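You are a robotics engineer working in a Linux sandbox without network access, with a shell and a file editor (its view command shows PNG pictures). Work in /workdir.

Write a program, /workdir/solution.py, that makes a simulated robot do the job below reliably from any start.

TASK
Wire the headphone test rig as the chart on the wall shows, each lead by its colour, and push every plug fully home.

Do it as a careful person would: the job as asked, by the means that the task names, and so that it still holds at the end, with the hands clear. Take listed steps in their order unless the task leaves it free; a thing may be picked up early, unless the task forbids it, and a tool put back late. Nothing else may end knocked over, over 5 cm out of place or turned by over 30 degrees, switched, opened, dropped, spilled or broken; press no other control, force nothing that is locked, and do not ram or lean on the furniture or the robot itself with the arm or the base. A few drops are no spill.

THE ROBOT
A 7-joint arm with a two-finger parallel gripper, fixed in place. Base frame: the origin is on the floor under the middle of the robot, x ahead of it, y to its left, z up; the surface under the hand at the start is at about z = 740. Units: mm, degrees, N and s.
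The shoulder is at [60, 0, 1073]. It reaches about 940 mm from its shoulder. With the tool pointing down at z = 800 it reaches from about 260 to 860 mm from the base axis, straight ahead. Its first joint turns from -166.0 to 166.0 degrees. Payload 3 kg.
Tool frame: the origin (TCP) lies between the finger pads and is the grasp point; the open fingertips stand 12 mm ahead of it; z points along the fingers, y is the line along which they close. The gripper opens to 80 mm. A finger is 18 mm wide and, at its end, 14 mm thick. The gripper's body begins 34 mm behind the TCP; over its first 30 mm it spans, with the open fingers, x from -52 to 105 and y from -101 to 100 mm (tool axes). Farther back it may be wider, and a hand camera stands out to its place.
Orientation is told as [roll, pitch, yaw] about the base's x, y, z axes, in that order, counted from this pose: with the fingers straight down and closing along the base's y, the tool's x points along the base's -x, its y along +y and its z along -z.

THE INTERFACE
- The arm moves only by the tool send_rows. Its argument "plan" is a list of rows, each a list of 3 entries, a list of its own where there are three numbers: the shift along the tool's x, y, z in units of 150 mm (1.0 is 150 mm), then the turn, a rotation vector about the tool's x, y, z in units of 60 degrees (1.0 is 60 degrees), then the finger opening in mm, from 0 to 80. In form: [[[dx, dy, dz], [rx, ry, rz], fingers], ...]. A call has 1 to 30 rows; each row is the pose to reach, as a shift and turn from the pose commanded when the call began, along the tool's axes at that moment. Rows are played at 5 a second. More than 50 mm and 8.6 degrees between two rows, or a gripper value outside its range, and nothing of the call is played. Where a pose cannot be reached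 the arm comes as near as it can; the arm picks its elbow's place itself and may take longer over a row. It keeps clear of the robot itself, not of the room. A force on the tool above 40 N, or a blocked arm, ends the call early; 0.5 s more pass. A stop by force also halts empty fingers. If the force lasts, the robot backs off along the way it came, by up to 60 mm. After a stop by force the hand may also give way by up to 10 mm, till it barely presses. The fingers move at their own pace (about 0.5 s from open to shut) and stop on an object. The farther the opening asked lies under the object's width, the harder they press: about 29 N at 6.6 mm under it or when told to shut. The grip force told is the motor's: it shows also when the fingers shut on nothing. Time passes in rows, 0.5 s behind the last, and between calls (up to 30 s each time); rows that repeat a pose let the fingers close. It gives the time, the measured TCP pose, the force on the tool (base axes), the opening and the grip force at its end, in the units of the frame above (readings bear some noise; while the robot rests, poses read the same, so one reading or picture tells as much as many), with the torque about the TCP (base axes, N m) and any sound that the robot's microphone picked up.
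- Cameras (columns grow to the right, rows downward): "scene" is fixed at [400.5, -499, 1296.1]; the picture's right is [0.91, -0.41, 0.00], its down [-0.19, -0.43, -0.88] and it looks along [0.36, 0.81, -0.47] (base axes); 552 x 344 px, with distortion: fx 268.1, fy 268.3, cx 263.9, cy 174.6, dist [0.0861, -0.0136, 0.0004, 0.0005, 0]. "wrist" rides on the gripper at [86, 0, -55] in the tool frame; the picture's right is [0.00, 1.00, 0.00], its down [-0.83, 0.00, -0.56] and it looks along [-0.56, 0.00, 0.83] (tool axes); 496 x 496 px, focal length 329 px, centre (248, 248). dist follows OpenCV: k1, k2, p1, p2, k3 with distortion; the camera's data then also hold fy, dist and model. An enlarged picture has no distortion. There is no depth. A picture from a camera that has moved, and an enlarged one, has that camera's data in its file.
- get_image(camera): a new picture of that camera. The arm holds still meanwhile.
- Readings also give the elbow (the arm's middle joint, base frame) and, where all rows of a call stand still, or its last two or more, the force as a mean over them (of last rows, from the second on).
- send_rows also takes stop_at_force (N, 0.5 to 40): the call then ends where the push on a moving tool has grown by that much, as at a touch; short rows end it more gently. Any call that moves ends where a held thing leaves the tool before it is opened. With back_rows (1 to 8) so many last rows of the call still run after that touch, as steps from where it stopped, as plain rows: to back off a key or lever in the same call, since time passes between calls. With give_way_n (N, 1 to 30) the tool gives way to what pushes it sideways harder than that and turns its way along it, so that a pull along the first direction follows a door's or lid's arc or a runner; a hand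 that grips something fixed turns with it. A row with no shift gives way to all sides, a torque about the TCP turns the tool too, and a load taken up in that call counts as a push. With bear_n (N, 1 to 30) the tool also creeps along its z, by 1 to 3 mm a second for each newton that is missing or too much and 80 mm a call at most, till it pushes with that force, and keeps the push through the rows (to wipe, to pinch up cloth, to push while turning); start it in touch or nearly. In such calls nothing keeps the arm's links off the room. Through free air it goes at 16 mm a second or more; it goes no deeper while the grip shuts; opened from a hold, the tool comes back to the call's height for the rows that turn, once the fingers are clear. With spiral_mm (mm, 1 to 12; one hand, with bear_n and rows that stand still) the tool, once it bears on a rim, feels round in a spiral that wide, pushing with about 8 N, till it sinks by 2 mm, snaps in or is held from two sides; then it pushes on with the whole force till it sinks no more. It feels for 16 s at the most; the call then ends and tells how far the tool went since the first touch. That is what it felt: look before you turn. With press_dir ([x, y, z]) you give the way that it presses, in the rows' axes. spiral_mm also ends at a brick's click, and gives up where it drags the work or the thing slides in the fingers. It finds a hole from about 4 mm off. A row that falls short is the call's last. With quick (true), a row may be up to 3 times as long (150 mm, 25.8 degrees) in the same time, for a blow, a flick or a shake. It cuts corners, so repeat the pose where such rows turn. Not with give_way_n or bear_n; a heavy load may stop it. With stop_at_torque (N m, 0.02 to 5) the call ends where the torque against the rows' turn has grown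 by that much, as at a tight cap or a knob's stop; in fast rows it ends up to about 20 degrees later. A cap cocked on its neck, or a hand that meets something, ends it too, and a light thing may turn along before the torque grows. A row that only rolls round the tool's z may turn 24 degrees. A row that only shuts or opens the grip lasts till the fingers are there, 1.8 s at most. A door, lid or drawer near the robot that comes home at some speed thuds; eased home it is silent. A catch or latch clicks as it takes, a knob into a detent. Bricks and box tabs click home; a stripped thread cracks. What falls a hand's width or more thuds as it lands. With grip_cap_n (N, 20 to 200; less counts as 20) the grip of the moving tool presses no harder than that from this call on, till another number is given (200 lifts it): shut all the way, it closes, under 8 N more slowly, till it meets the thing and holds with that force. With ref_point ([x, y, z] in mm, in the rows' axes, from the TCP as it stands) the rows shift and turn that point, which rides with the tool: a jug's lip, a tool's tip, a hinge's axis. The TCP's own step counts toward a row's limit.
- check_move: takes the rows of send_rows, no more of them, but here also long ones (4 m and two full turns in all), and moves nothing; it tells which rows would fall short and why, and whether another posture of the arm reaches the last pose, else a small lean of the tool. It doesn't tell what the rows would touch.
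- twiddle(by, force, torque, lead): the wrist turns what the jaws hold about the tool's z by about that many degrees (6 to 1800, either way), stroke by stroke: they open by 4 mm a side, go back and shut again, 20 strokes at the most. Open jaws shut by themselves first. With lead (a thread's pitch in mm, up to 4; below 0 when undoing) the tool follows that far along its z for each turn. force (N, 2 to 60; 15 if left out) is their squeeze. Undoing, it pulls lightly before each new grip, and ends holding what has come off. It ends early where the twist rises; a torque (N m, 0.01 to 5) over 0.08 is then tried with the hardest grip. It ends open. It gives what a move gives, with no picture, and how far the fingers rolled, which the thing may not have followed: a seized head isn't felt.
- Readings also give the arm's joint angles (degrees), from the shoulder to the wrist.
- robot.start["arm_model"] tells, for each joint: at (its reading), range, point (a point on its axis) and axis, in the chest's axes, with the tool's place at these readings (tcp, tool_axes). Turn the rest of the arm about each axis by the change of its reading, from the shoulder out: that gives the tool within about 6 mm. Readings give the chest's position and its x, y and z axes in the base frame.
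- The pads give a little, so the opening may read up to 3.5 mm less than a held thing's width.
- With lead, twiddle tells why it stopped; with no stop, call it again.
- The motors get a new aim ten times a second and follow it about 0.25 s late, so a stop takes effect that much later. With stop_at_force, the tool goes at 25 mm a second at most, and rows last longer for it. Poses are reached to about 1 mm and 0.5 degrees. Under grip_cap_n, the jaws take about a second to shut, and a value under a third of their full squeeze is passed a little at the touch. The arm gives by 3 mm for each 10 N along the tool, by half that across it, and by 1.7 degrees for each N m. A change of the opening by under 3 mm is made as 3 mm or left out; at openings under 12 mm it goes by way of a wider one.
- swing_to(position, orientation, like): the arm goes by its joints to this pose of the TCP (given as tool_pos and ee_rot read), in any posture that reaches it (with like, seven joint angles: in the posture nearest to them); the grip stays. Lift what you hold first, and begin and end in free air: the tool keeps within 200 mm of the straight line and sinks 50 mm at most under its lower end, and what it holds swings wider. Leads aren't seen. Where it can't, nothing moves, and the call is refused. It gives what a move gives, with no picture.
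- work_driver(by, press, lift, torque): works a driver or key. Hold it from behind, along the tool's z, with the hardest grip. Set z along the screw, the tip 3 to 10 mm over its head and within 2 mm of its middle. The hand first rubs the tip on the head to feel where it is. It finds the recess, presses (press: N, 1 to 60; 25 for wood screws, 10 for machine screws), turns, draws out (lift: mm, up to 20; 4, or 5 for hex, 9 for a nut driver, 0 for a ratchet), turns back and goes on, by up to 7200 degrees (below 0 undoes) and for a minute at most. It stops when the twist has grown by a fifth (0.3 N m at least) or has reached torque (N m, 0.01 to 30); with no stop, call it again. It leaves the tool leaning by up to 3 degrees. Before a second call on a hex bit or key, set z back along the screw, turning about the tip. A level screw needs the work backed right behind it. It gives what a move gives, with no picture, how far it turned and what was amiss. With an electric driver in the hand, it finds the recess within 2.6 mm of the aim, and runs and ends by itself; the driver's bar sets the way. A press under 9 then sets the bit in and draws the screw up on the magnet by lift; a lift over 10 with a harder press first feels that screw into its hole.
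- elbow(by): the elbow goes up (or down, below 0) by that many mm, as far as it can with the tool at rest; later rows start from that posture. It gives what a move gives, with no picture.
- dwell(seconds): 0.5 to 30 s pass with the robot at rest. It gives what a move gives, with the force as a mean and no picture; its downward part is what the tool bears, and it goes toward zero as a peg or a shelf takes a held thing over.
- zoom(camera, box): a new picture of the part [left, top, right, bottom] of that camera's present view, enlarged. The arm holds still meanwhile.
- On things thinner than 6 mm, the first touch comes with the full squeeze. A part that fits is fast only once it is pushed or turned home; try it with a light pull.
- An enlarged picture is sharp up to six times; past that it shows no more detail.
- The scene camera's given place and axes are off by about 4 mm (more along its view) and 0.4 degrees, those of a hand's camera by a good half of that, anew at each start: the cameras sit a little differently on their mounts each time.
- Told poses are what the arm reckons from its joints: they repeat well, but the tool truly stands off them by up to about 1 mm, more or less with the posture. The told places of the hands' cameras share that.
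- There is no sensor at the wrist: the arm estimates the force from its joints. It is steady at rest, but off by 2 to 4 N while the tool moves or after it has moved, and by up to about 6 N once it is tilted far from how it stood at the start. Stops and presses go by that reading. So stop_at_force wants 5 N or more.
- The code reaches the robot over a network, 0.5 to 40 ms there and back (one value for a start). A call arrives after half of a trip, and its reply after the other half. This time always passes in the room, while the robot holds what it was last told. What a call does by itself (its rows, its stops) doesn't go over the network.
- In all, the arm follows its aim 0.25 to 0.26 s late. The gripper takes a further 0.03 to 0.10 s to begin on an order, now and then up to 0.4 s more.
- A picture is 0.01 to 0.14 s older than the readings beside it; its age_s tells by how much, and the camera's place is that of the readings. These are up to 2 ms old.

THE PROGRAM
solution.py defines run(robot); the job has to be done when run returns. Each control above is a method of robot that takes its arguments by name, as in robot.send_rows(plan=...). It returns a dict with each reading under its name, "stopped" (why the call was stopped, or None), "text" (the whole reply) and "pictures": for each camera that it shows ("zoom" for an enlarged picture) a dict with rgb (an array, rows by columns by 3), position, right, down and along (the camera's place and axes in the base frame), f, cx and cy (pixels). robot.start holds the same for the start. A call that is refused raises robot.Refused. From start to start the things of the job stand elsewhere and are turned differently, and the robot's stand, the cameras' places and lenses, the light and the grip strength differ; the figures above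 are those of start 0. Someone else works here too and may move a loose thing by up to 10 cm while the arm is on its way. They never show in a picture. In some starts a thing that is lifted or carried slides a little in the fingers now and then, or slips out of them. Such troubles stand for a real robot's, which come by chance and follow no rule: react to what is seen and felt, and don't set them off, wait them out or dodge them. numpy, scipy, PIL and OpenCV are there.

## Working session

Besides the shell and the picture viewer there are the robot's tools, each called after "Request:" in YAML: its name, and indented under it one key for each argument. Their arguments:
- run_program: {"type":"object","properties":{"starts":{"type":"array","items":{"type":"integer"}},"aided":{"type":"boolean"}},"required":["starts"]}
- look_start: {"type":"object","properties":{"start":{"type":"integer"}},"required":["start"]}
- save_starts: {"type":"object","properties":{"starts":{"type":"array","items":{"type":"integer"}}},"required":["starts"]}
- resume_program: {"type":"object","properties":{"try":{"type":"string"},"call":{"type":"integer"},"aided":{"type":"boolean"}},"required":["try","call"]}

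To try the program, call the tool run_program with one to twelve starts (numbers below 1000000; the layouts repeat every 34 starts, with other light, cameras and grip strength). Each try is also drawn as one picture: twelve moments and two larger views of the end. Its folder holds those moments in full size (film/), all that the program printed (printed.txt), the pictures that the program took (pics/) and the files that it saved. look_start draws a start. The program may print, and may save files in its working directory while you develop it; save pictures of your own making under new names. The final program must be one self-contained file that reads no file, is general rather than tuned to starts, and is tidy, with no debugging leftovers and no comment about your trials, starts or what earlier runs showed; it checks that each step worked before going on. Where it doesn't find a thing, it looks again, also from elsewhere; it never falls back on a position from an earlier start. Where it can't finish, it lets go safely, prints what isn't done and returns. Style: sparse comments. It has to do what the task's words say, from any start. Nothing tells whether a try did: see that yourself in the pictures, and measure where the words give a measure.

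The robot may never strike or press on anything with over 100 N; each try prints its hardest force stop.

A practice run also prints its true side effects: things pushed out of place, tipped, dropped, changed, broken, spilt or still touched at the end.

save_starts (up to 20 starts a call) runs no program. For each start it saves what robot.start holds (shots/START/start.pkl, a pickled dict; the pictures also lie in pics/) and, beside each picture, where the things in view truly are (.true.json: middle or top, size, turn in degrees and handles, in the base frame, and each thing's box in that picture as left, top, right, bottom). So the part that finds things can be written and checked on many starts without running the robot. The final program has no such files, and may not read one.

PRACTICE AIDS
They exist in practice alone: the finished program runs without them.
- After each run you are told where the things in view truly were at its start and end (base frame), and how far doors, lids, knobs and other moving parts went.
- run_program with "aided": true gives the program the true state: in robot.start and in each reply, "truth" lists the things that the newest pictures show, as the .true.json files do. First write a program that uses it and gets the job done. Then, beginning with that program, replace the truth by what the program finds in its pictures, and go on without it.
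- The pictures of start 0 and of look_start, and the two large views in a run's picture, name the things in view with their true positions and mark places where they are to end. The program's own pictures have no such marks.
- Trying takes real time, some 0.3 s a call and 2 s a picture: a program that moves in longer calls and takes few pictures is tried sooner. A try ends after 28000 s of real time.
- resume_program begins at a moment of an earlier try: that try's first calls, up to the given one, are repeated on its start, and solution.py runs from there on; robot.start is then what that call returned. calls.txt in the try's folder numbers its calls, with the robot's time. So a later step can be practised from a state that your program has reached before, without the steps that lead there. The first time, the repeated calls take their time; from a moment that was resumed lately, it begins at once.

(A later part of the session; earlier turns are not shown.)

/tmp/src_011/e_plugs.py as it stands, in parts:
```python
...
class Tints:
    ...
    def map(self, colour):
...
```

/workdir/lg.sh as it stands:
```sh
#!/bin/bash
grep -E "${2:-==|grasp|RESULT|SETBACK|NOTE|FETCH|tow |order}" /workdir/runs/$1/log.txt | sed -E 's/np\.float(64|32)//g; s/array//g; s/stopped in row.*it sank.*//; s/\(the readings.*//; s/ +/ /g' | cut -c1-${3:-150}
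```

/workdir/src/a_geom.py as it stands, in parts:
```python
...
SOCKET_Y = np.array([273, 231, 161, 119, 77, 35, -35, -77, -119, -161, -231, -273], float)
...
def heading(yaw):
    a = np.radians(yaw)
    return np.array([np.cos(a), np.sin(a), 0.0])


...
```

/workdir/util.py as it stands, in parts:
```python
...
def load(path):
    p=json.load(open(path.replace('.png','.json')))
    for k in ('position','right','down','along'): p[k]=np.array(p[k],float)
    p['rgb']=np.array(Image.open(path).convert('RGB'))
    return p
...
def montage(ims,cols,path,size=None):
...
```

Request:
run_program:
  starts: [6,9,12,13,14,16]
  aided: true

```text
start 6: the program ran to its end; ended at 1044 s after 676 calls; force stops 0; side effects: none; picture: runs/015_start6/film.png
truly, at the start (base frame, mm): white lead middle [323.0, 310.0, 743.0]; white plug middle [399.0, 377.0, 746.0], turned -34.0 degrees; red lead middle [213.0, 483.0, 743.0]; blue lead middle [453.0, 142.0, 744.0]; blue plug middle [523.0, 228.0, 747.0], turned -53.0 degrees; blue plug middle [550.0, 186.0, 747.0], turned -50.0 degrees; yellow lead middle [449.0, 239.0, 743.0]; yellow plug middle [483.0, 343.0, 747.0], turned -32.0 degrees; yellow plug middle [527.0, 315.0, 747.0], turned -32.0 degrees; green lead middle [636.0, -44.0, 743.0]; green plug middle [673.0, 51.0, 746.0], turned -36.0 degrees; green plug middle [715.0, 20.0, 746.0], turned -36.0 degrees; orange lead middle [482.0, 90.0, 744.0]; orange plug middle [574.0, 132.0, 746.0], turned -79.0 degrees; orange plug middle [582.0, 85.0, 746.0], turned -81.0 degrees
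truly, at the end (base frame, mm): white lead middle [363.0, 442.0, 767.0]; white plug middle [390.0, 547.0, 785.0], turned -45.0 degrees; white plug middle [470.0, 468.0, 785.0], turned -45.0 degrees; red lead middle [455.0, 365.0, 780.0]; red plug middle [498.0, 437.0, 785.0], turned -44.0 degrees; red plug middle [477.0, 452.0, 760.0], turned 18.0 degrees; blue lead middle [504.0, 303.0, 765.0]; blue plug middle [535.0, 414.0, 785.0], turned -45.0 degrees; blue plug middle [614.0, 335.0, 785.0], turned -45.0 degrees; yellow lead middle [532.0, 277.0, 767.0]; yellow plug middle [564.0, 385.0, 785.0], turned -45.0 degrees; yellow plug middle [643.0, 305.0, 785.0], turned -45.0 degrees; green lead middle [643.0, 163.0, 767.0]; green plug middle [668.0, 270.0, 785.0], turned -44.0 degrees; green plug middle [747.0, 191.0, 785.0], turned -45.0 degrees; orange lead middle [670.0, 136.0, 764.0]
Not done: the red lead is not fully plugged in (the fingers do not get down beside the plug).
seated 11

start 9: the program crashed; ended at 644 s after 456 calls; force stops 0; side effects: none; picture: runs/015_start9/film.png
truly, at the start (base frame, mm): white lead middle [327.0, 216.0, 743.0]; white plug middle [326.0, 317.0, 746.0], turned -14.0 degrees; white plug middle [377.0, 304.0, 746.0], turned -15.0 degrees; red lead middle [327.0, 323.0, 743.0]; red plug middle [374.0, 412.0, 746.0], turned -42.0 degrees; red plug middle [412.0, 377.0, 746.0], turned -42.0 degrees; blue lead middle [460.0, 101.0, 743.0]; blue plug middle [515.0, 195.0, 747.0], turned -45.0 degrees; blue plug middle [552.0, 158.0, 747.0], turned -45.0 degrees; yellow lead middle [412.0, 208.0, 743.0]; yellow plug middle [473.0, 298.0, 747.0], turned -48.0 degrees; yellow plug middle [508.0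, 260.0, 747.0], turned -48.0 degrees; green lead middle [596.0, -12.0, 744.0]; green plug middle [690.0, 32.0, 746.0], turned -75.0 degrees; green plug middle [694.0, -20.0, 746.0], turned -81.0 degrees; orange lead middle [579.0, 30.0, 744.0]
truly, at the end (base frame, mm): white lead middle [363.0, 372.0, 767.0]; white plug middle [469.0, 397.0, 785.0], turned -45.0 degrees; red lead middle [392.0, 342.0, 766.0]; red plug middle [499.0, 368.0, 784.0], turned -45.0 degrees; blue lead middle [345.0, 136.0, 743.0]; blue plug middle [455.0, 170.0, 748.0], turned -84.0 degrees; blue plug middle [445.0, 93.0, 748.0], turned -95.0 degrees; yellow lead middle [531.0, 203.0, 768.0]; yellow plug middle [564.0, 314.0, 785.0], turned -45.0 degrees; yellow plug middle [643.0, 235.0, 785.0], turned -45.0 degrees; green lead middle [649.0, 82.0, 764.0]; green plug middle [677.0, 159.0, 752.0], turned 126.0 degrees; green plug middle [746.0, 120.0, 785.0], turned -46.0 degrees; orange lead middle [673.0, 62.0, 765.0]; orange plug middle [697.0, 169.0, 784.0], turned -44.0 degrees; orange plug middle [776.0, 90.0, 785.0], turned -45.0 degrees
seated 9
Traceback (most recent call last):
  File "solution.py", line 1503, in run
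    job.work()
    ~~~~~~~~^^
  File "solution.py", line 1437, in work
    if self.review():
       ~~~~~~~~~~~^^
  File "solution.py", line 1424, in review
    gap = self.inspect(plug.colour, socket)
  File "solution.py", line 1370, in inspect
    arm.go(max(poses, key=lambda tool: min(arm.spare_reach(tool), 12)), step=25, rest=2)
    ~~~~~~^^^^^^^^^^^^^^^^^^^^^^^^^^^^^^^^^^^^^^^^^^^^^^^^^^^^^^^^^^^^^^^^^^^^^^^^^^^^^^
  File "solution.py", line 942, in go
    raise Blocked(self.reading['stopped'] or 'the pose is out of reach')
<run_path>.Blocked: the pose is out of reach

start 12: the program ran to its end; ended at 677 s after 433 calls; force stops 1, the hardest at 40 N; side effects: none; picture: runs/015_start12/film.png
truly, at the start (base frame, mm): white lead middle [406.0, 483.0, 743.0]; white plug middle [473.0, 559.0, 746.0], turned -56.0 degrees; white plug middle [502.0, 516.0, 746.0], turned -56.0 degrees; red lead middle [246.0, 596.0, 743.0]; red plug middle [325.0, 659.0, 746.0], turned -66.0 degrees; red plug middle [346.0, 611.0, 746.0], turned -66.0 degrees; blue lead middle [523.0, 267.0, 743.0]; blue plug middle [589.0, 353.0, 747.0], turned -51.0 degrees; blue plug middle [622.0, 313.0, 747.0], turned -51.0 degrees; yellow lead middle [459.0, 320.0, 743.0]; yellow plug middle [481.0, 427.0, 747.0], turned -25.0 degrees; yellow plug middle [528.0, 404.0, 747.0], turned -25.0 degrees; green lead middle [788.0, 129.0, 743.0]; green plug middle [836.0, 219.0, 746.0], turned -43.0 degrees; green plug middle [874.0, 183.0, 746.0], turned -43.0 degrees; orange lead middle [668.0, 152.0, 743.0]
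truly, at the end (base frame, mm): white lead middle [397.0, 549.0, 765.0]; white plug middle [425.0, 652.0, 785.0], turned -45.0 degrees; white plug middle [505.0, 574.0, 785.0], turned -45.0 degrees; red lead middle [429.0, 518.0, 767.0]; red plug middle [455.0, 624.0, 785.0], turned -45.0 degrees; red plug middle [535.0, 544.0, 785.0], turned -45.0 degrees; blue lead middle [538.0, 409.0, 766.0]; blue plug middle [570.0, 520.0, 785.0], turned -45.0 degrees; blue plug middle [649.0, 441.0, 785.0], turned -45.0 degrees; yellow lead middle [566.0, 380.0, 767.0]; yellow plug middle [600.0, 491.0, 785.0], turned -45.0 degrees; yellow plug middle [679.0, 411.0, 785.0], turned -45.0 degrees; green lead middle [676.0, 270.0, 767.0]; green plug middle [703.0, 376.0, 785.0], turned -45.0 degrees; green plug middle [782.0, 297.0, 785.0], turned -44.0 degrees; orange lead middle [707.0, 240.0, 765.0]
seated 12

start 13: the program ran to its end; ended at 972 s after 663 calls; force stops 0; side effects: none; picture: runs/015_start13/film.png
truly, at the start (base frame, mm): white lead middle [295.0, 318.0, 744.0]; white plug middle [349.0, 402.0, 746.0], turned -47.0 degrees; white plug middle [382.0, 370.0, 746.0], turned -49.0 degrees; red lead middle [199.0, 456.0, 743.0]; red plug middle [259.0, 538.0, 746.0], turned -51.0 degrees; red plug middle [291.0, 497.0, 746.0], turned -51.0 degrees; blue lead middle [503.0, 220.0, 743.0]; blue plug middle [580.0, 296.0, 747.0], turned -59.0 degrees; blue plug middle [607.0, 252.0, 747.0], turned -59.0 degrees; yellow lead middle [340.0, 294.0, 743.0]; yellow plug middle [440.0, 339.0, 747.0], turned -80.0 degrees; yellow plug middle [448.0, 287.0, 747.0], turned -79.0 degrees; green lead middle [750.0, -2.0, 743.0]; green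 plug middle [800.0, 86.0, 746.0], turned -44.0 degrees; green plug middle [837.0, 50.0, 746.0], turned -44.0 degrees; orange lead middle [637.0, 76.0, 743.0]
truly, at the end (base frame, mm): white lead middle [363.0, 442.0, 764.0]; white plug middle [390.0, 547.0, 785.0], turned -45.0 degrees; white plug middle [469.0, 467.0, 785.0], turned -45.0 degrees; red lead middle [392.0, 413.0, 768.0]; red plug middle [420.0, 518.0, 785.0], turned -45.0 degrees; red plug middle [499.0, 438.0, 785.0], turned -45.0 degrees; blue lead middle [502.0, 304.0, 765.0]; blue plug middle [535.0, 414.0, 785.0], turned -45.0 degrees; blue plug middle [614.0, 335.0, 785.0], turned -45.0 degrees; yellow lead middle [532.0, 273.0, 767.0]; yellow plug middle [564.0, 385.0, 785.0], turned -45.0 degrees; yellow plug middle [643.0, 305.0, 785.0], turned -45.0 degrees; green lead middle [668.0, 118.0, 757.0]; green plug middle [677.0, 217.0, 746.0], turned -24.0 degrees; green plug middle [747.0, 191.0, 785.0], turned -45.0 degrees; orange lead middle [674.0, 132.0, 766.0]
Not done: the green lead is not fully plugged in (the hand has no room at the plug).
seated 11

start 14: the program crashed; ended at 783 s after 503 calls; force stops 0; side effects: none; picture: runs/015_start14/film.png
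truly, at the start (base frame, mm): white lead middle [239.0, 396.0, 743.0]; white plug middle [310.0, 469.0, 746.0], turned -59.0 degrees; white plug middle [337.0, 424.0, 746.0], turned -59.0 degrees; red lead middle [183.0, 455.0, 743.0]; red plug middle [202.0, 555.0, 746.0], turned -26.0 degrees; red plug middle [249.0, 532.0, 746.0], turned -26.0 degrees; blue lead middle [369.0, 184.0, 743.0]; blue plug middle [465.0, 236.0, 747.0], turned -75.0 degrees; blue plug middle [478.0, 186.0, 747.0], turned -75.0 degrees; yellow lead middle [294.0, 278.0, 743.0]; yellow plug middle [377.0, 348.0, 747.0], turned -64.0 degrees; yellow plug middle [400.0, 302.0, 747.0], turned -64.0 degrees; green lead middle [491.0, -28.0, 743.0]; green plug middle [552.0, 53.0, 746.0], turned -52.0 degrees; green plug middle [584.0, 12.0, 746.0], turned -52.0 degrees; orange lead middle [570.0, 66.0, 743.0]
truly, at the end (base frame, mm): white lead middle [290.0, 441.0, 765.0]; white plug middle [320.0, 547.0, 785.0], turned -45.0 degrees; white plug middle [395.0, 465.0, 784.0], turned -45.0 degrees; red lead middle [284.0, 391.0, 743.0]; red plug middle [239.0, 509.0, 746.0], turned 10.0 degrees; red plug middle [398.0, 434.0, 746.0], turned -52.0 degrees; blue plug middle [464.0, 414.0, 785.0], turned -45.0 degrees; green lead middle [569.0, 165.0, 765.0]; green plug middle [597.0, 270.0, 785.0], turned -45.0 degrees; green plug middle [676.0, 191.0, 785.0], turned -45.0 degrees; orange lead middle [606.0, 132.0, 767.0]; orange plug middle [627.0, 240.0, 785.0], turned -45.0 degrees; orange plug middle [706.0, 161.0, 785.0], turned -45.0 degrees
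seated 10
Traceback (most recent call last):
  File "solution.py", line 1503, in run
    job.work()
    ~~~~~~~~^^
  File "solution.py", line 1437, in work
    if self.review():
       ~~~~~~~~~~~^^
  File "solution.py", line 1424, in review
    gap = self.inspect(plug.colour, socket)
  File "solution.py", line 1370, in inspect
    arm.go(max(poses, key=lambda tool: min(arm.spare_reach(tool), 12)), step=25, rest=2)
    ~~~~~~^^^^^^^^^^^^^^^^^^^^^^^^^^^^^^^^^^^^^^^^^^^^^^^^^^^^^^^^^^^^^^^^^^^^^^^^^^^^^^
  File "solution.py", line 942, in go
    raise Blocked(self.reading['stopped'] or 'the pose is out of reach')
<run_path>.Blocked: the pose is out of reach

start 16: the program ran to its end; ended at 987 s after 643 calls; force stops 0; side effects: none; picture: runs/015_start16/film.png
truly, at the start (base frame, mm): white lead middle [300.0, 387.0, 743.0]; white plug middle [339.0, 481.0, 746.0], turned -37.0 degrees; white plug middle [380.0, 450.0, 746.0], turned -37.0 degrees; red lead middle [249.0, 460.0, 743.0]; red plug middle [282.0, 556.0, 746.0], turned -34.0 degrees; blue lead middle [440.0, 259.0, 743.0]; blue plug middle [528.0, 323.0, 747.0], turned -67.0 degrees; blue plug middle [548.0, 275.0, 747.0], turned -67.0 degrees; yellow lead middle [314.0, 298.0, 743.0]; yellow plug middle [376.0, 388.0, 747.0], turned -49.0 degrees; yellow plug middle [410.0, 349.0, 747.0], turned -49.0 degrees; green lead middle [781.0, 53.0, 743.0]; green plug middle [802.0, 152.0, 746.0], turned -27.0 degrees; green plug middle [849.0, 128.0, 746.0], turned -27.0 degrees; orange lead middle [552.0, 97.0, 743.0]; orange plug middle [598.0, 187.0, 746.0], turned -42.0 degrees
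truly, at the end (base frame, mm): white lead middle [327.0, 479.0, 766.0]; white plug middle [355.0, 583.0, 785.0], turned -45.0 degrees; white plug middle [434.0, 503.0, 785.0], turned -45.0 degrees; red lead middle [357.0, 448.0, 768.0]; red plug middle [385.0, 553.0, 785.0], turned -45.0 degrees; red plug middle [464.0, 474.0, 785.0], turned -45.0 degrees; blue lead middle [467.0, 338.0, 767.0]; blue plug middle [499.0, 450.0, 785.0], turned -45.0 degrees; blue plug middle [578.0, 371.0, 785.0], turned -45.0 degrees; yellow lead middle [498.0, 308.0, 764.0]; yellow plug middle [529.0, 420.0, 785.0], turned -45.0 degrees; yellow plug middle [608.0, 341.0, 785.0], turned -45.0 degrees; green lead middle [609.0, 197.0, 769.0]; green plug middle [632.0, 305.0, 785.0], turned -45.0 degrees; green plug middle [711.0, 226.0, 785.0], turned -45.0 degrees; orange lead middle [635.0, 171.0, 765.0]
seated 12
```

```bash
cd /workdir; for s in 6 9 13; do echo "--- $s"; ./lg.sh 015_start$s "FAULT|SETBACK|FETCH|hidden \['|put down" 88 | sed 's/SETBACK/S/; s/the //g' | cut -c7-; done
```

```text
--- 6
#44 FAULT drop white 2 5 10 [-78. 155. 825.]
#47 S white fault
 #84 FAULT drop blue 4 5 11 [-112. 18. 824.]
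 #87 S blue fault
 #103 FAULT slide red 3 4 [5.8 0. 1.4]
 #105 S red plug has slid in fingers
 #105 NOTE put down [-105. 300. 754.] [-120. 330. 757.]
 #121 S blue fingers do not get down beside plug
 #135 S red fingers do not get down beside plug
 #143 FETCH blue [-257. 20.] [-313. 42.] 45 45
 #187 FAULT drop blue 6 6 12 [-118. -52. 827.]
 #190 S blue fault
 #202 FAULT slide blue 6 13 [-0.9 -0. 1. ]
 #204 S blue plug has slid in fingers
 #204 NOTE put down [-104. -70. 755.] [-119. -55. 758.]
 #219 FAULT drop blue 6 8 10 [-68. -35. 823.]
 #222 S blue fault
 #232 S blue fingers do not get down beside plug
 #236 FETCH blue [-84. -38.] [-143. 30.] -37 -45
 #291 FETCH orange [-121. -59.] [-184. -143.] 82 56
 #335 FAULT drop green 8 11 14 [ -66. -134. 824.]
 #338 S green fault
 #346 FETCH yellow [-128. 70.] [-303. -16.] -54 -29
 #359 FETCH yellow [-134. 86.] [-316. 155.] -70 -78
 #376 FETCH green [-212. -152.] [-292. -111.] 34 38
 #419 FAULT slide green 8 -13 [ 4. -0. 3.]
 #421 S green plug has slid in fingers
 #421 NOTE put down [-127. -120. 755.] [-142. -105. 758.]
 #456 FAULT drop yellow 7 6 16 [-177. 23. 825.]
 #459 S yellow fault
 #505 FETCH red [-223. 411.] [-265. 394.] 15 29
 #522 S red fingers do not get down beside plug
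 #526 FETCH red [-267. 394.] [-297. 396.] 33 36
 #543 S red fingers do not get down beside plug
 #547 FETCH red [-298. 396.] [-316. 373.] 39 50
 #564 S red fingers do not get down beside plug
 #568 FETCH red [-310. 334.] [-312. 199.] -22 22
 #585 S red fingers do not get down beside plug
 #589 FETCH red [-313. 193.] [-310. 164.] 30 37
--- 9
#44 FAULT drop white 2 5 10 [-77. 158. 825.]
#47 S white fault
 #81 FAULT slide orange 11 8 [-0.1 -0. 1.8]
 #126 FAULT drop yellow 7 6 9 [-73. -58. 824.]
 #129 S yellow fault
 #189 S green plug sits at very tips of fingers
 #189 NOTE put down [-115. -315. 754.] [-115. -315. 757.]
 #208 FAULT drop green 10 2 17 [-211. -340. 826.]
 #211 S green fault
 #248 FAULT drop green 8 11 14 [ -57. -137. 823.]
 #251 S green fault
 #269 FETCH green [-127. -209.] [-197. -235.] -9 -14
 #271 S green cable is not where it was seen
 #277 FETCH green [-104. -200.] [-158. -372.] 0 37
 #279 S green cable is not where it was seen
 #289 S green plug is not where it was seen
 #299 S green plug is not where it was seen
 #309 S green plug is not where it was seen
 #315 FETCH green [-135. -183.] [-191. -233.] -55 -38
 #320 S green fingers did not close on cable alone
 #328 S green plug is not where it was seen
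 #336 S green plug is not where it was seen
 #342 FETCH red [-222. 191.] [-317. 39.] -52 -18
 #383 FAULT slide red 3 10 [-1.5 -0. 1. ]
 #413 FETCH blue [-277. -66.] [-334. 88.] -43 -92
 #423 S blue pose is out of reach
 #426 S blue pose is out of reach
 #429 S blue pose is out of reach
 #432 S blue pose is out of reach
 #435 S blue pose is out of reach
 #438 S blue pose is out of reach
 #441 S blue pose is out of reach
 #444 S blue pose is out of reach
 #447 S blue pose is out of reach
 #450 S blue pose is out of reach
 #453 S blue pose is out of reach
--- 13
#24 FAULT drop white 0 9 10 [-51. 274. 808.]
#27 S white fault
#44 FAULT drop orange 11 2 7 [ -70. -232. 825.]
#47 S orange fault
#64 FAULT drop white 0 3 5 [-52. 273. 825.]
#67 S white fault
 #104 FAULT drop orange 9 1 7 [ -98. -172. 827.]
 #107 S orange fault
 #120 FAULT drop orange 9 5 8 [ -58. -161. 824.]
 #123 S orange fault
 #136 FAULT drop orange 9 3 4 [ -53. -161. 810.]
 #139 S orange fault
 #151 FAULT slide orange 9 12 [3.4 0. 1.2]
 #168 S orange fingers did not close on plug alone
 #221 FAULT drop white 0 2 6 [-58. 265. 827.]
 #224 S white fault
 #240 FAULT slide blue 4 6 [ 3.6 -0. 2.4]
 #242 S blue plug has slid in fingers
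 #242 NOTE put down [-70. -35. 754.] [-115. -35. 757.]
 #343 FAULT drop blue 6 1 8 [-90. -69. 826.]
 #346 S blue fault
 #372 FETCH yellow [-266. 174.] [-315. 231.] 11 7
 #436 FAULT drop red 3 6 14 [-91. 221. 824.]
 #439 S red fault
 #445 FETCH green [-194. -347.] [-334. -190.] 36 6
 #478 FETCH green [-106. -191.] [-196. -179.] -4 -4
 #483 S green fingers did not close on cable alone
 #487 FETCH green [-130. -202.] [-194. -241.] 4 19
 #492 S green fingers did not close on cable alone
 #496 S green hand has no room at plug
 #500 FETCH green [-164. -210.] [-162. -240.] 20 33
 #511 S green hand has no room at plug
 #515 FETCH green [-157. -203.] [-170. -230.] 27 38
 #526 S green hand has no room at plug
 #530 FETCH green [-155. -202.] [-171. -227.] 22 32
 #541 S green hand has no room at plug
 #545 FETCH green [-152. -203.] [-178. -257.] 22 40
 #556 FETCH red [-220. 226.] [-305. 103.] -27 -7
 #575 FAULT slide red 1 0 [-3. -0. 2.3]
```

```bash
cd /workdir && ./lg.sh 015_start6 "." 170 | grep -E " #(121|135|522|543) " | cut -c1-120; ./lg.sh 015_start6 "." 170 | grep -E " #(119|133|520) (grasp|stereo)"; python3 - <<'E'
from dbg import *
for r in ('015_start9','015_start14'):
    J=np.array(pickle.load(open(f'runs/{r}/dbg.pkl','rb'))['joints']); print(J[-44:-30].round().astype(int).tolist(), J[-1])
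E
./lg.sh 015_start14 "FAULT|SETBACK|FETCH|==" 100 | tail -16 | head -7; cat > sc.py <<'E'
# sc.py run:slice ...
from dbg import *
ims=[]
for a in sys.argv[1:]:
    r,sl=a.split('@'); S=pickle.load(open(f'runs/{r}/dbg.pkl','rb'))['scans']
    ns=[int(l.split()[1][1:]) for l in open(f'runs/{r}/log.txt') if ' scan ' in l]
    for part in sl.split(','):
        lo,hi=map(int,(part+'-'+part).split('-')[:2]); ims+=[S[k] for k,n in enumerate(ns) if lo<=n<=hi]
montage(ims,4 if len(ims)>9 else 3,'view/m.png',(420,187) if len(ims)>9 else (550,245))
E
python3 sc.py 015_start13@440-545 015_start9@230-290
```

```text
 188.8 #121 NOTE [] stopped in row 4: the force on the tool changed by as much as was asked; the commanded pose now lies
 190.1 #121 down [ 0.8 0.5 10.8] [-0.1 -1.2 0. ]
 190.1 #121 SETBACK blue the fingers do not get down beside the plug
 208.4 #135 NOTE [] stopped in row 5: the force on the tool changed by as much as was asked; the commanded pose now lies
 209.8 #135 down [ 1.3 0. 11.1] [ 1.3 -1.7 2.3]
 209.8 #135 SETBACK red the fingers do not get down beside the plug
 834.4 #522 NOTE [] stopped in row 4: the force on the tool changed by as much as was asked; the commanded pose now lies
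 835.7 #522 down [-0.3 0. 11.3] [-1. -3.3 0.5]
 835.7 #522 SETBACK red the fingers do not get down beside the plug
 863.5 #543 NOTE [] stopped in row 4: the force on the tool changed by as much as was asked; the commanded pose now lies
 864.9 #543 down [ 0.2 0.7 11.3] [-1.1 -2.3 -1.5]
 864.9 #543 SETBACK red the fingers do not get down beside the plug
 186.9 #119 stereo [-112.3 43.3 748.2] yaw 15 tilt -0.7 | err [ 0.1 -1. 0.2] yaw -0.7 | true z 748.0 tilt -0
 186.9 #119 grasp ((1.7), [8, 0, -8, 0, 5])
 206.3 #133 stereo [-107.3 313.5 746.1] yaw -43 tilt 1.2 | err [0.5 1.4 0.2] yaw -0.3 | true z 746.0 tilt 1
 206.3 #133 grasp ((3.3), [0, -12, -2, 0, 5])
 832.4 #520 stereo [-132.8 326.2 747. ] yaw -33 tilt -0.1 | err [0. 0.9 1. ] yaw 0.2 | true z 746.0 tilt -0
 832.4 #520 grasp ((1.8), [4, -12, -2, 0, 5])
[[19, 22, 19, 129, -16, 23, 6], [10, 21, 16, 106, -14, 80, -13], [0, 7, 7, 158, -3, 15, 7], [3, 18, 2, 156, -8, 6, 11], [4, 21, 1, 155, -9, 4, 12], [4, 21, 1, 155, -9, 4, 12], [41, 6, 1, 174, 50, 0, 38], [24, 20, 20, 160, 103, -7, -13], [24, 20, 21, 160, 103, -7, -13], [-28, 20, 68, 155, 130, -26, -48], [-14, 20, 44, 137, 163, -33, -110], [-14, 20, 44, 137, 164, -33, -110], [-14, 20, 44, 137, 164, -33, -110], [-14, 20, 45, 137, 164, -33, -111]] [  -0.6   19.9   38.5  130.4  164.3  -32.9 -123. ]
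[[133, -78, -99, 114, -86, 70, 21], [143, -66, -98, 86, -65, 110, 0], [108, -68, -103, 123, -86, 66, 75], [116, -70, -104, 118, -86, 66, 78], [119, -74, -111, 116, -92, 63, 80], [120, -75, -113, 115, -94, 62, 80], [120, -75, -113, 115, -94, 62, 80], [116, -71, -105, 118, -88, 66, 78], [129, -80, -107, 106, -86, 63, 9], [129, -80, -107, 106, -86, 63, 8], [129, -80, -107, 106, -86, 63, 8], [129, -80, -107, 106, -86, 63, 8], [129, -80, -107, 106, -86, 63, 8], [126, -77, -101, 108, -82, 68, 7]] [ 163.7  -98.9  -88.8  121.3 -104.    91.2   59.1]
 648.0 #404 SETBACK red the pose is out of reach
 650.4 #407 SETBACK red the pose is out of reach
 652.9 #410 SETBACK red the pose is out of reach
 655.3 #413 SETBACK red the pose is out of reach
 657.7 #416 SETBACK red the pose is out of reach
 660.2 #419 SETBACK red the pose is out of reach
 662.6 #422 SETBACK red the pose is out of reach
```

View /workdir/view/m.png

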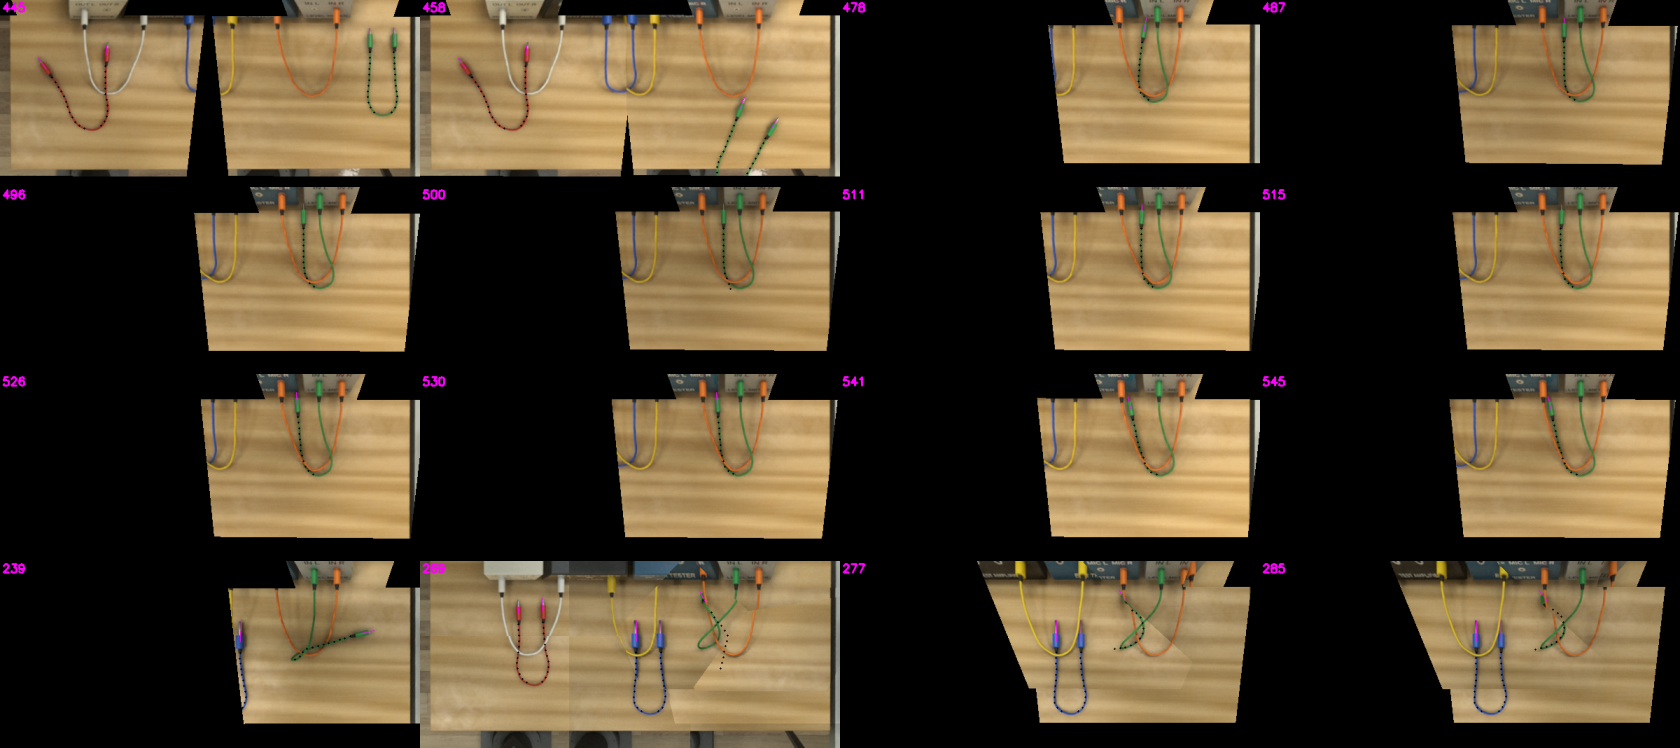

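```bash
cd /workdir && ./lg.sh 015_start13 "down|gripped" 100 | grep -E "#(48[0-9]|49[0-2]) "; cat > t_partner.py <<'E'
from dbg import *
import re
rows=[]
for f in sorted(glob.glob('runs/01[1-9]_start*/log.txt')+glob.glob('runs/0[2-9]*_start*/log.txt')):
    prev=None
    for l in open(f):
        if 'SETBACK' in l: prev=None
        if ' == ' in l or (' tow ' in l and prev):
            if ' tow ' in l: print('towed partner',f,prev); prev=None; continue
            v=[float(x) for x in re.findall(r'-?\d+\.?\d*',l.split(' == ')[1].split(')] [')[0].replace('float64',''))]
            if len(v)==7: prev=v
            elif prev:
                side=np.sign(SOCKET_Y[int(v[0])]-SOCKET_Y[int(prev[0])]); y0=SOCKET_Y[int(prev[0])]
                rows.append([prev[1],(prev[2]-y0)*side,prev[3]*side,prev[4],(prev[5]-y0)*side,prev[6]*side,v[1],(v[2]-y0)*side,v[3]*side]); prev=None
rows=np.array(rows); np.save('partner.npy',rows)
im=np.full((700,1100,3),255,np.uint8); px=lambda x,y:(int(500+y*2.2),int(-x*2.2+10))
cv2.circle(im,px(-38,0),6,(0,0,0),-1); cv2.circle(im,px(-38,112),6,(0,0,0),1)
for x in range(0,-301,-50): cv2.putText(im,str(x),(0,px(x,0)[1]+5),0,.45,(0,0,0),1)
for y in range(-200,251,50): cv2.putText(im,str(y),(px(0,y)[0]-10,690),0,.45,(0,0,0),1)
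for r in rows:
    big=np.hypot(r[6]-r[3],r[7]-r[4])>25
    if big: cv2.line(im,px(*r[:2]),px(*r[3:5]),(150,200,150),1); cv2.circle(im,px(*r[:2]),3,(0,160,0),-1)
    cv2.line(im,px(*r[3:5]),px(*r[6:8]),(255,0,0) if big else (0,0,255),1); cv2.circle(im,px(*r[3:5]),3,(0,0,255),-1)
    cv2.line(im,px(*r[6:8]),px(*(r[6:8]+7*heading(r[8])[:2])),(0,0,0),2)
Image.fromarray(im).save('view/m.png'); print(len(rows))
E
python3 t_partner.py; python3 - <<'E'
from dbg import *
J=np.array(pickle.load(open('runs/015_start14/dbg.pkl','rb'))['joints']).round().astype(int)
k=np.argmax(np.abs(J[:,2])>50); print(k,len(J)); print(J[k-8:k+6].tolist())
for r in sorted(glob.glob('runs/01[245]_start*')):
    J=np.array(pickle.load(open(r+'/dbg.pkl','rb'))['joints']); print(r[5:],'j2min %d j3 %d j4max %d j5 %d j6min %d'%(J[:,1].min(),abs(J[:,2]).max(),J[:,3].max(),abs(J[:,4]).max(),J[:,5].min()),end=' | ')
E
```

```text
 738.9 #482 down -0.5 [0.7 0. 4.3] [ 0.4 -1. 1.6]
 740.0 #483 gripped 0.0
 749.6 #491 down 0.0 [ 0.9 -1. 4.2] [ 0.6 -0.3 1.9]
 750.8 #492 gripped 0.0
towed partner runs/012_start23/log.txt [9.0, -246.0, -224.0, 38.0, -202.0, -279.0, -96.0]
towed partner runs/015_start13/log.txt [10.0, -236.0, -303.0, -30.0, -195.0, -235.0, -145.0]
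towed partner runs/015_start6/log.txt [11.0, -216.0, -74.0, -87.0, -148.0, -105.0, 75.0]
126
179 390
[[53, 10, 14, 166, -31, 5, 42], [67, 17, -2, 163, -42, -1, 52], [67, 17, -2, 163, -42, -1, 52], [39, -2, 38, 169, 6, 13, 16], [31, 17, 33, 106, 0, 84, 20], [6, 24, 13, 93, -16, 88, -22], [40, -5, -4, 170, -67, 9, 100], [45, 1, 0, 163, -60, 11, 102], [98, 27, -53, 157, -72, -12, 120], [100, 33, -51, 158, -58, -17, 110], [100, 33, -51, 158, -58, -17, 110], [102, 6, -57, 164, -57, 5, 99], [19, 26, 8, 133, -7, 15, -12], [18, 28, 10, 134, -6, 6, -13]]
012_start2 j2min -13 j3 48 j4max 164 j5 30 j6min -3 | 012_start23 j2min 0 j3 29 j4max 159 j5 24 j6min 0 | 012_start4 j2min -4 j3 33 j4max 166 j5 29 j6min 0 | 012_start7 j2min -11 j3 38 j4max 164 j5 29 j6min -10 | 014_start1 j2min -20 j3 43 j4max 164 j5 59 j6min -7 | 014_start10 j2min -5 j3 52 j4max 152 j5 46 j6min 5 | 014_start11 j2min 0 j3 41 j4max 154 j5 20 j6min -14 | 014_start15 j2min -14 j3 58 j4max 165 j5 72 j6min 4 | 014_start21 j2min -2 j3 46 j4max 158 j5 36 j6min 4 | 014_start22 j2min -2 j3 42 j4max 153 j5 37 j6min 0 | 014_start23 j2min 0 j3 30 j4max 159 j5 23 j6min -1 | 014_start3 j2min -23 j3 80 j4max 171 j5 64 j6min -13 | 015_start12 j2min -4 j3 42 j4max 152 j5 28 j6min -13 | 015_start13 j2min -33 j3 90 j4max 167 j5 101 j6min -21 | 015_start14 j2min -98 j3 142 j4max 170 j5 104 j6min -25 | 015_start16 j2min -21 j3 59 j4max 170 j5 83 j6min -20 | 015_start6 j2min -26 j3 70 j4max 170 j5 89 j6min -20 | 015_start9 j2min -18 j3 68 j4max 173 j5 164 j6min -33 | 
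```

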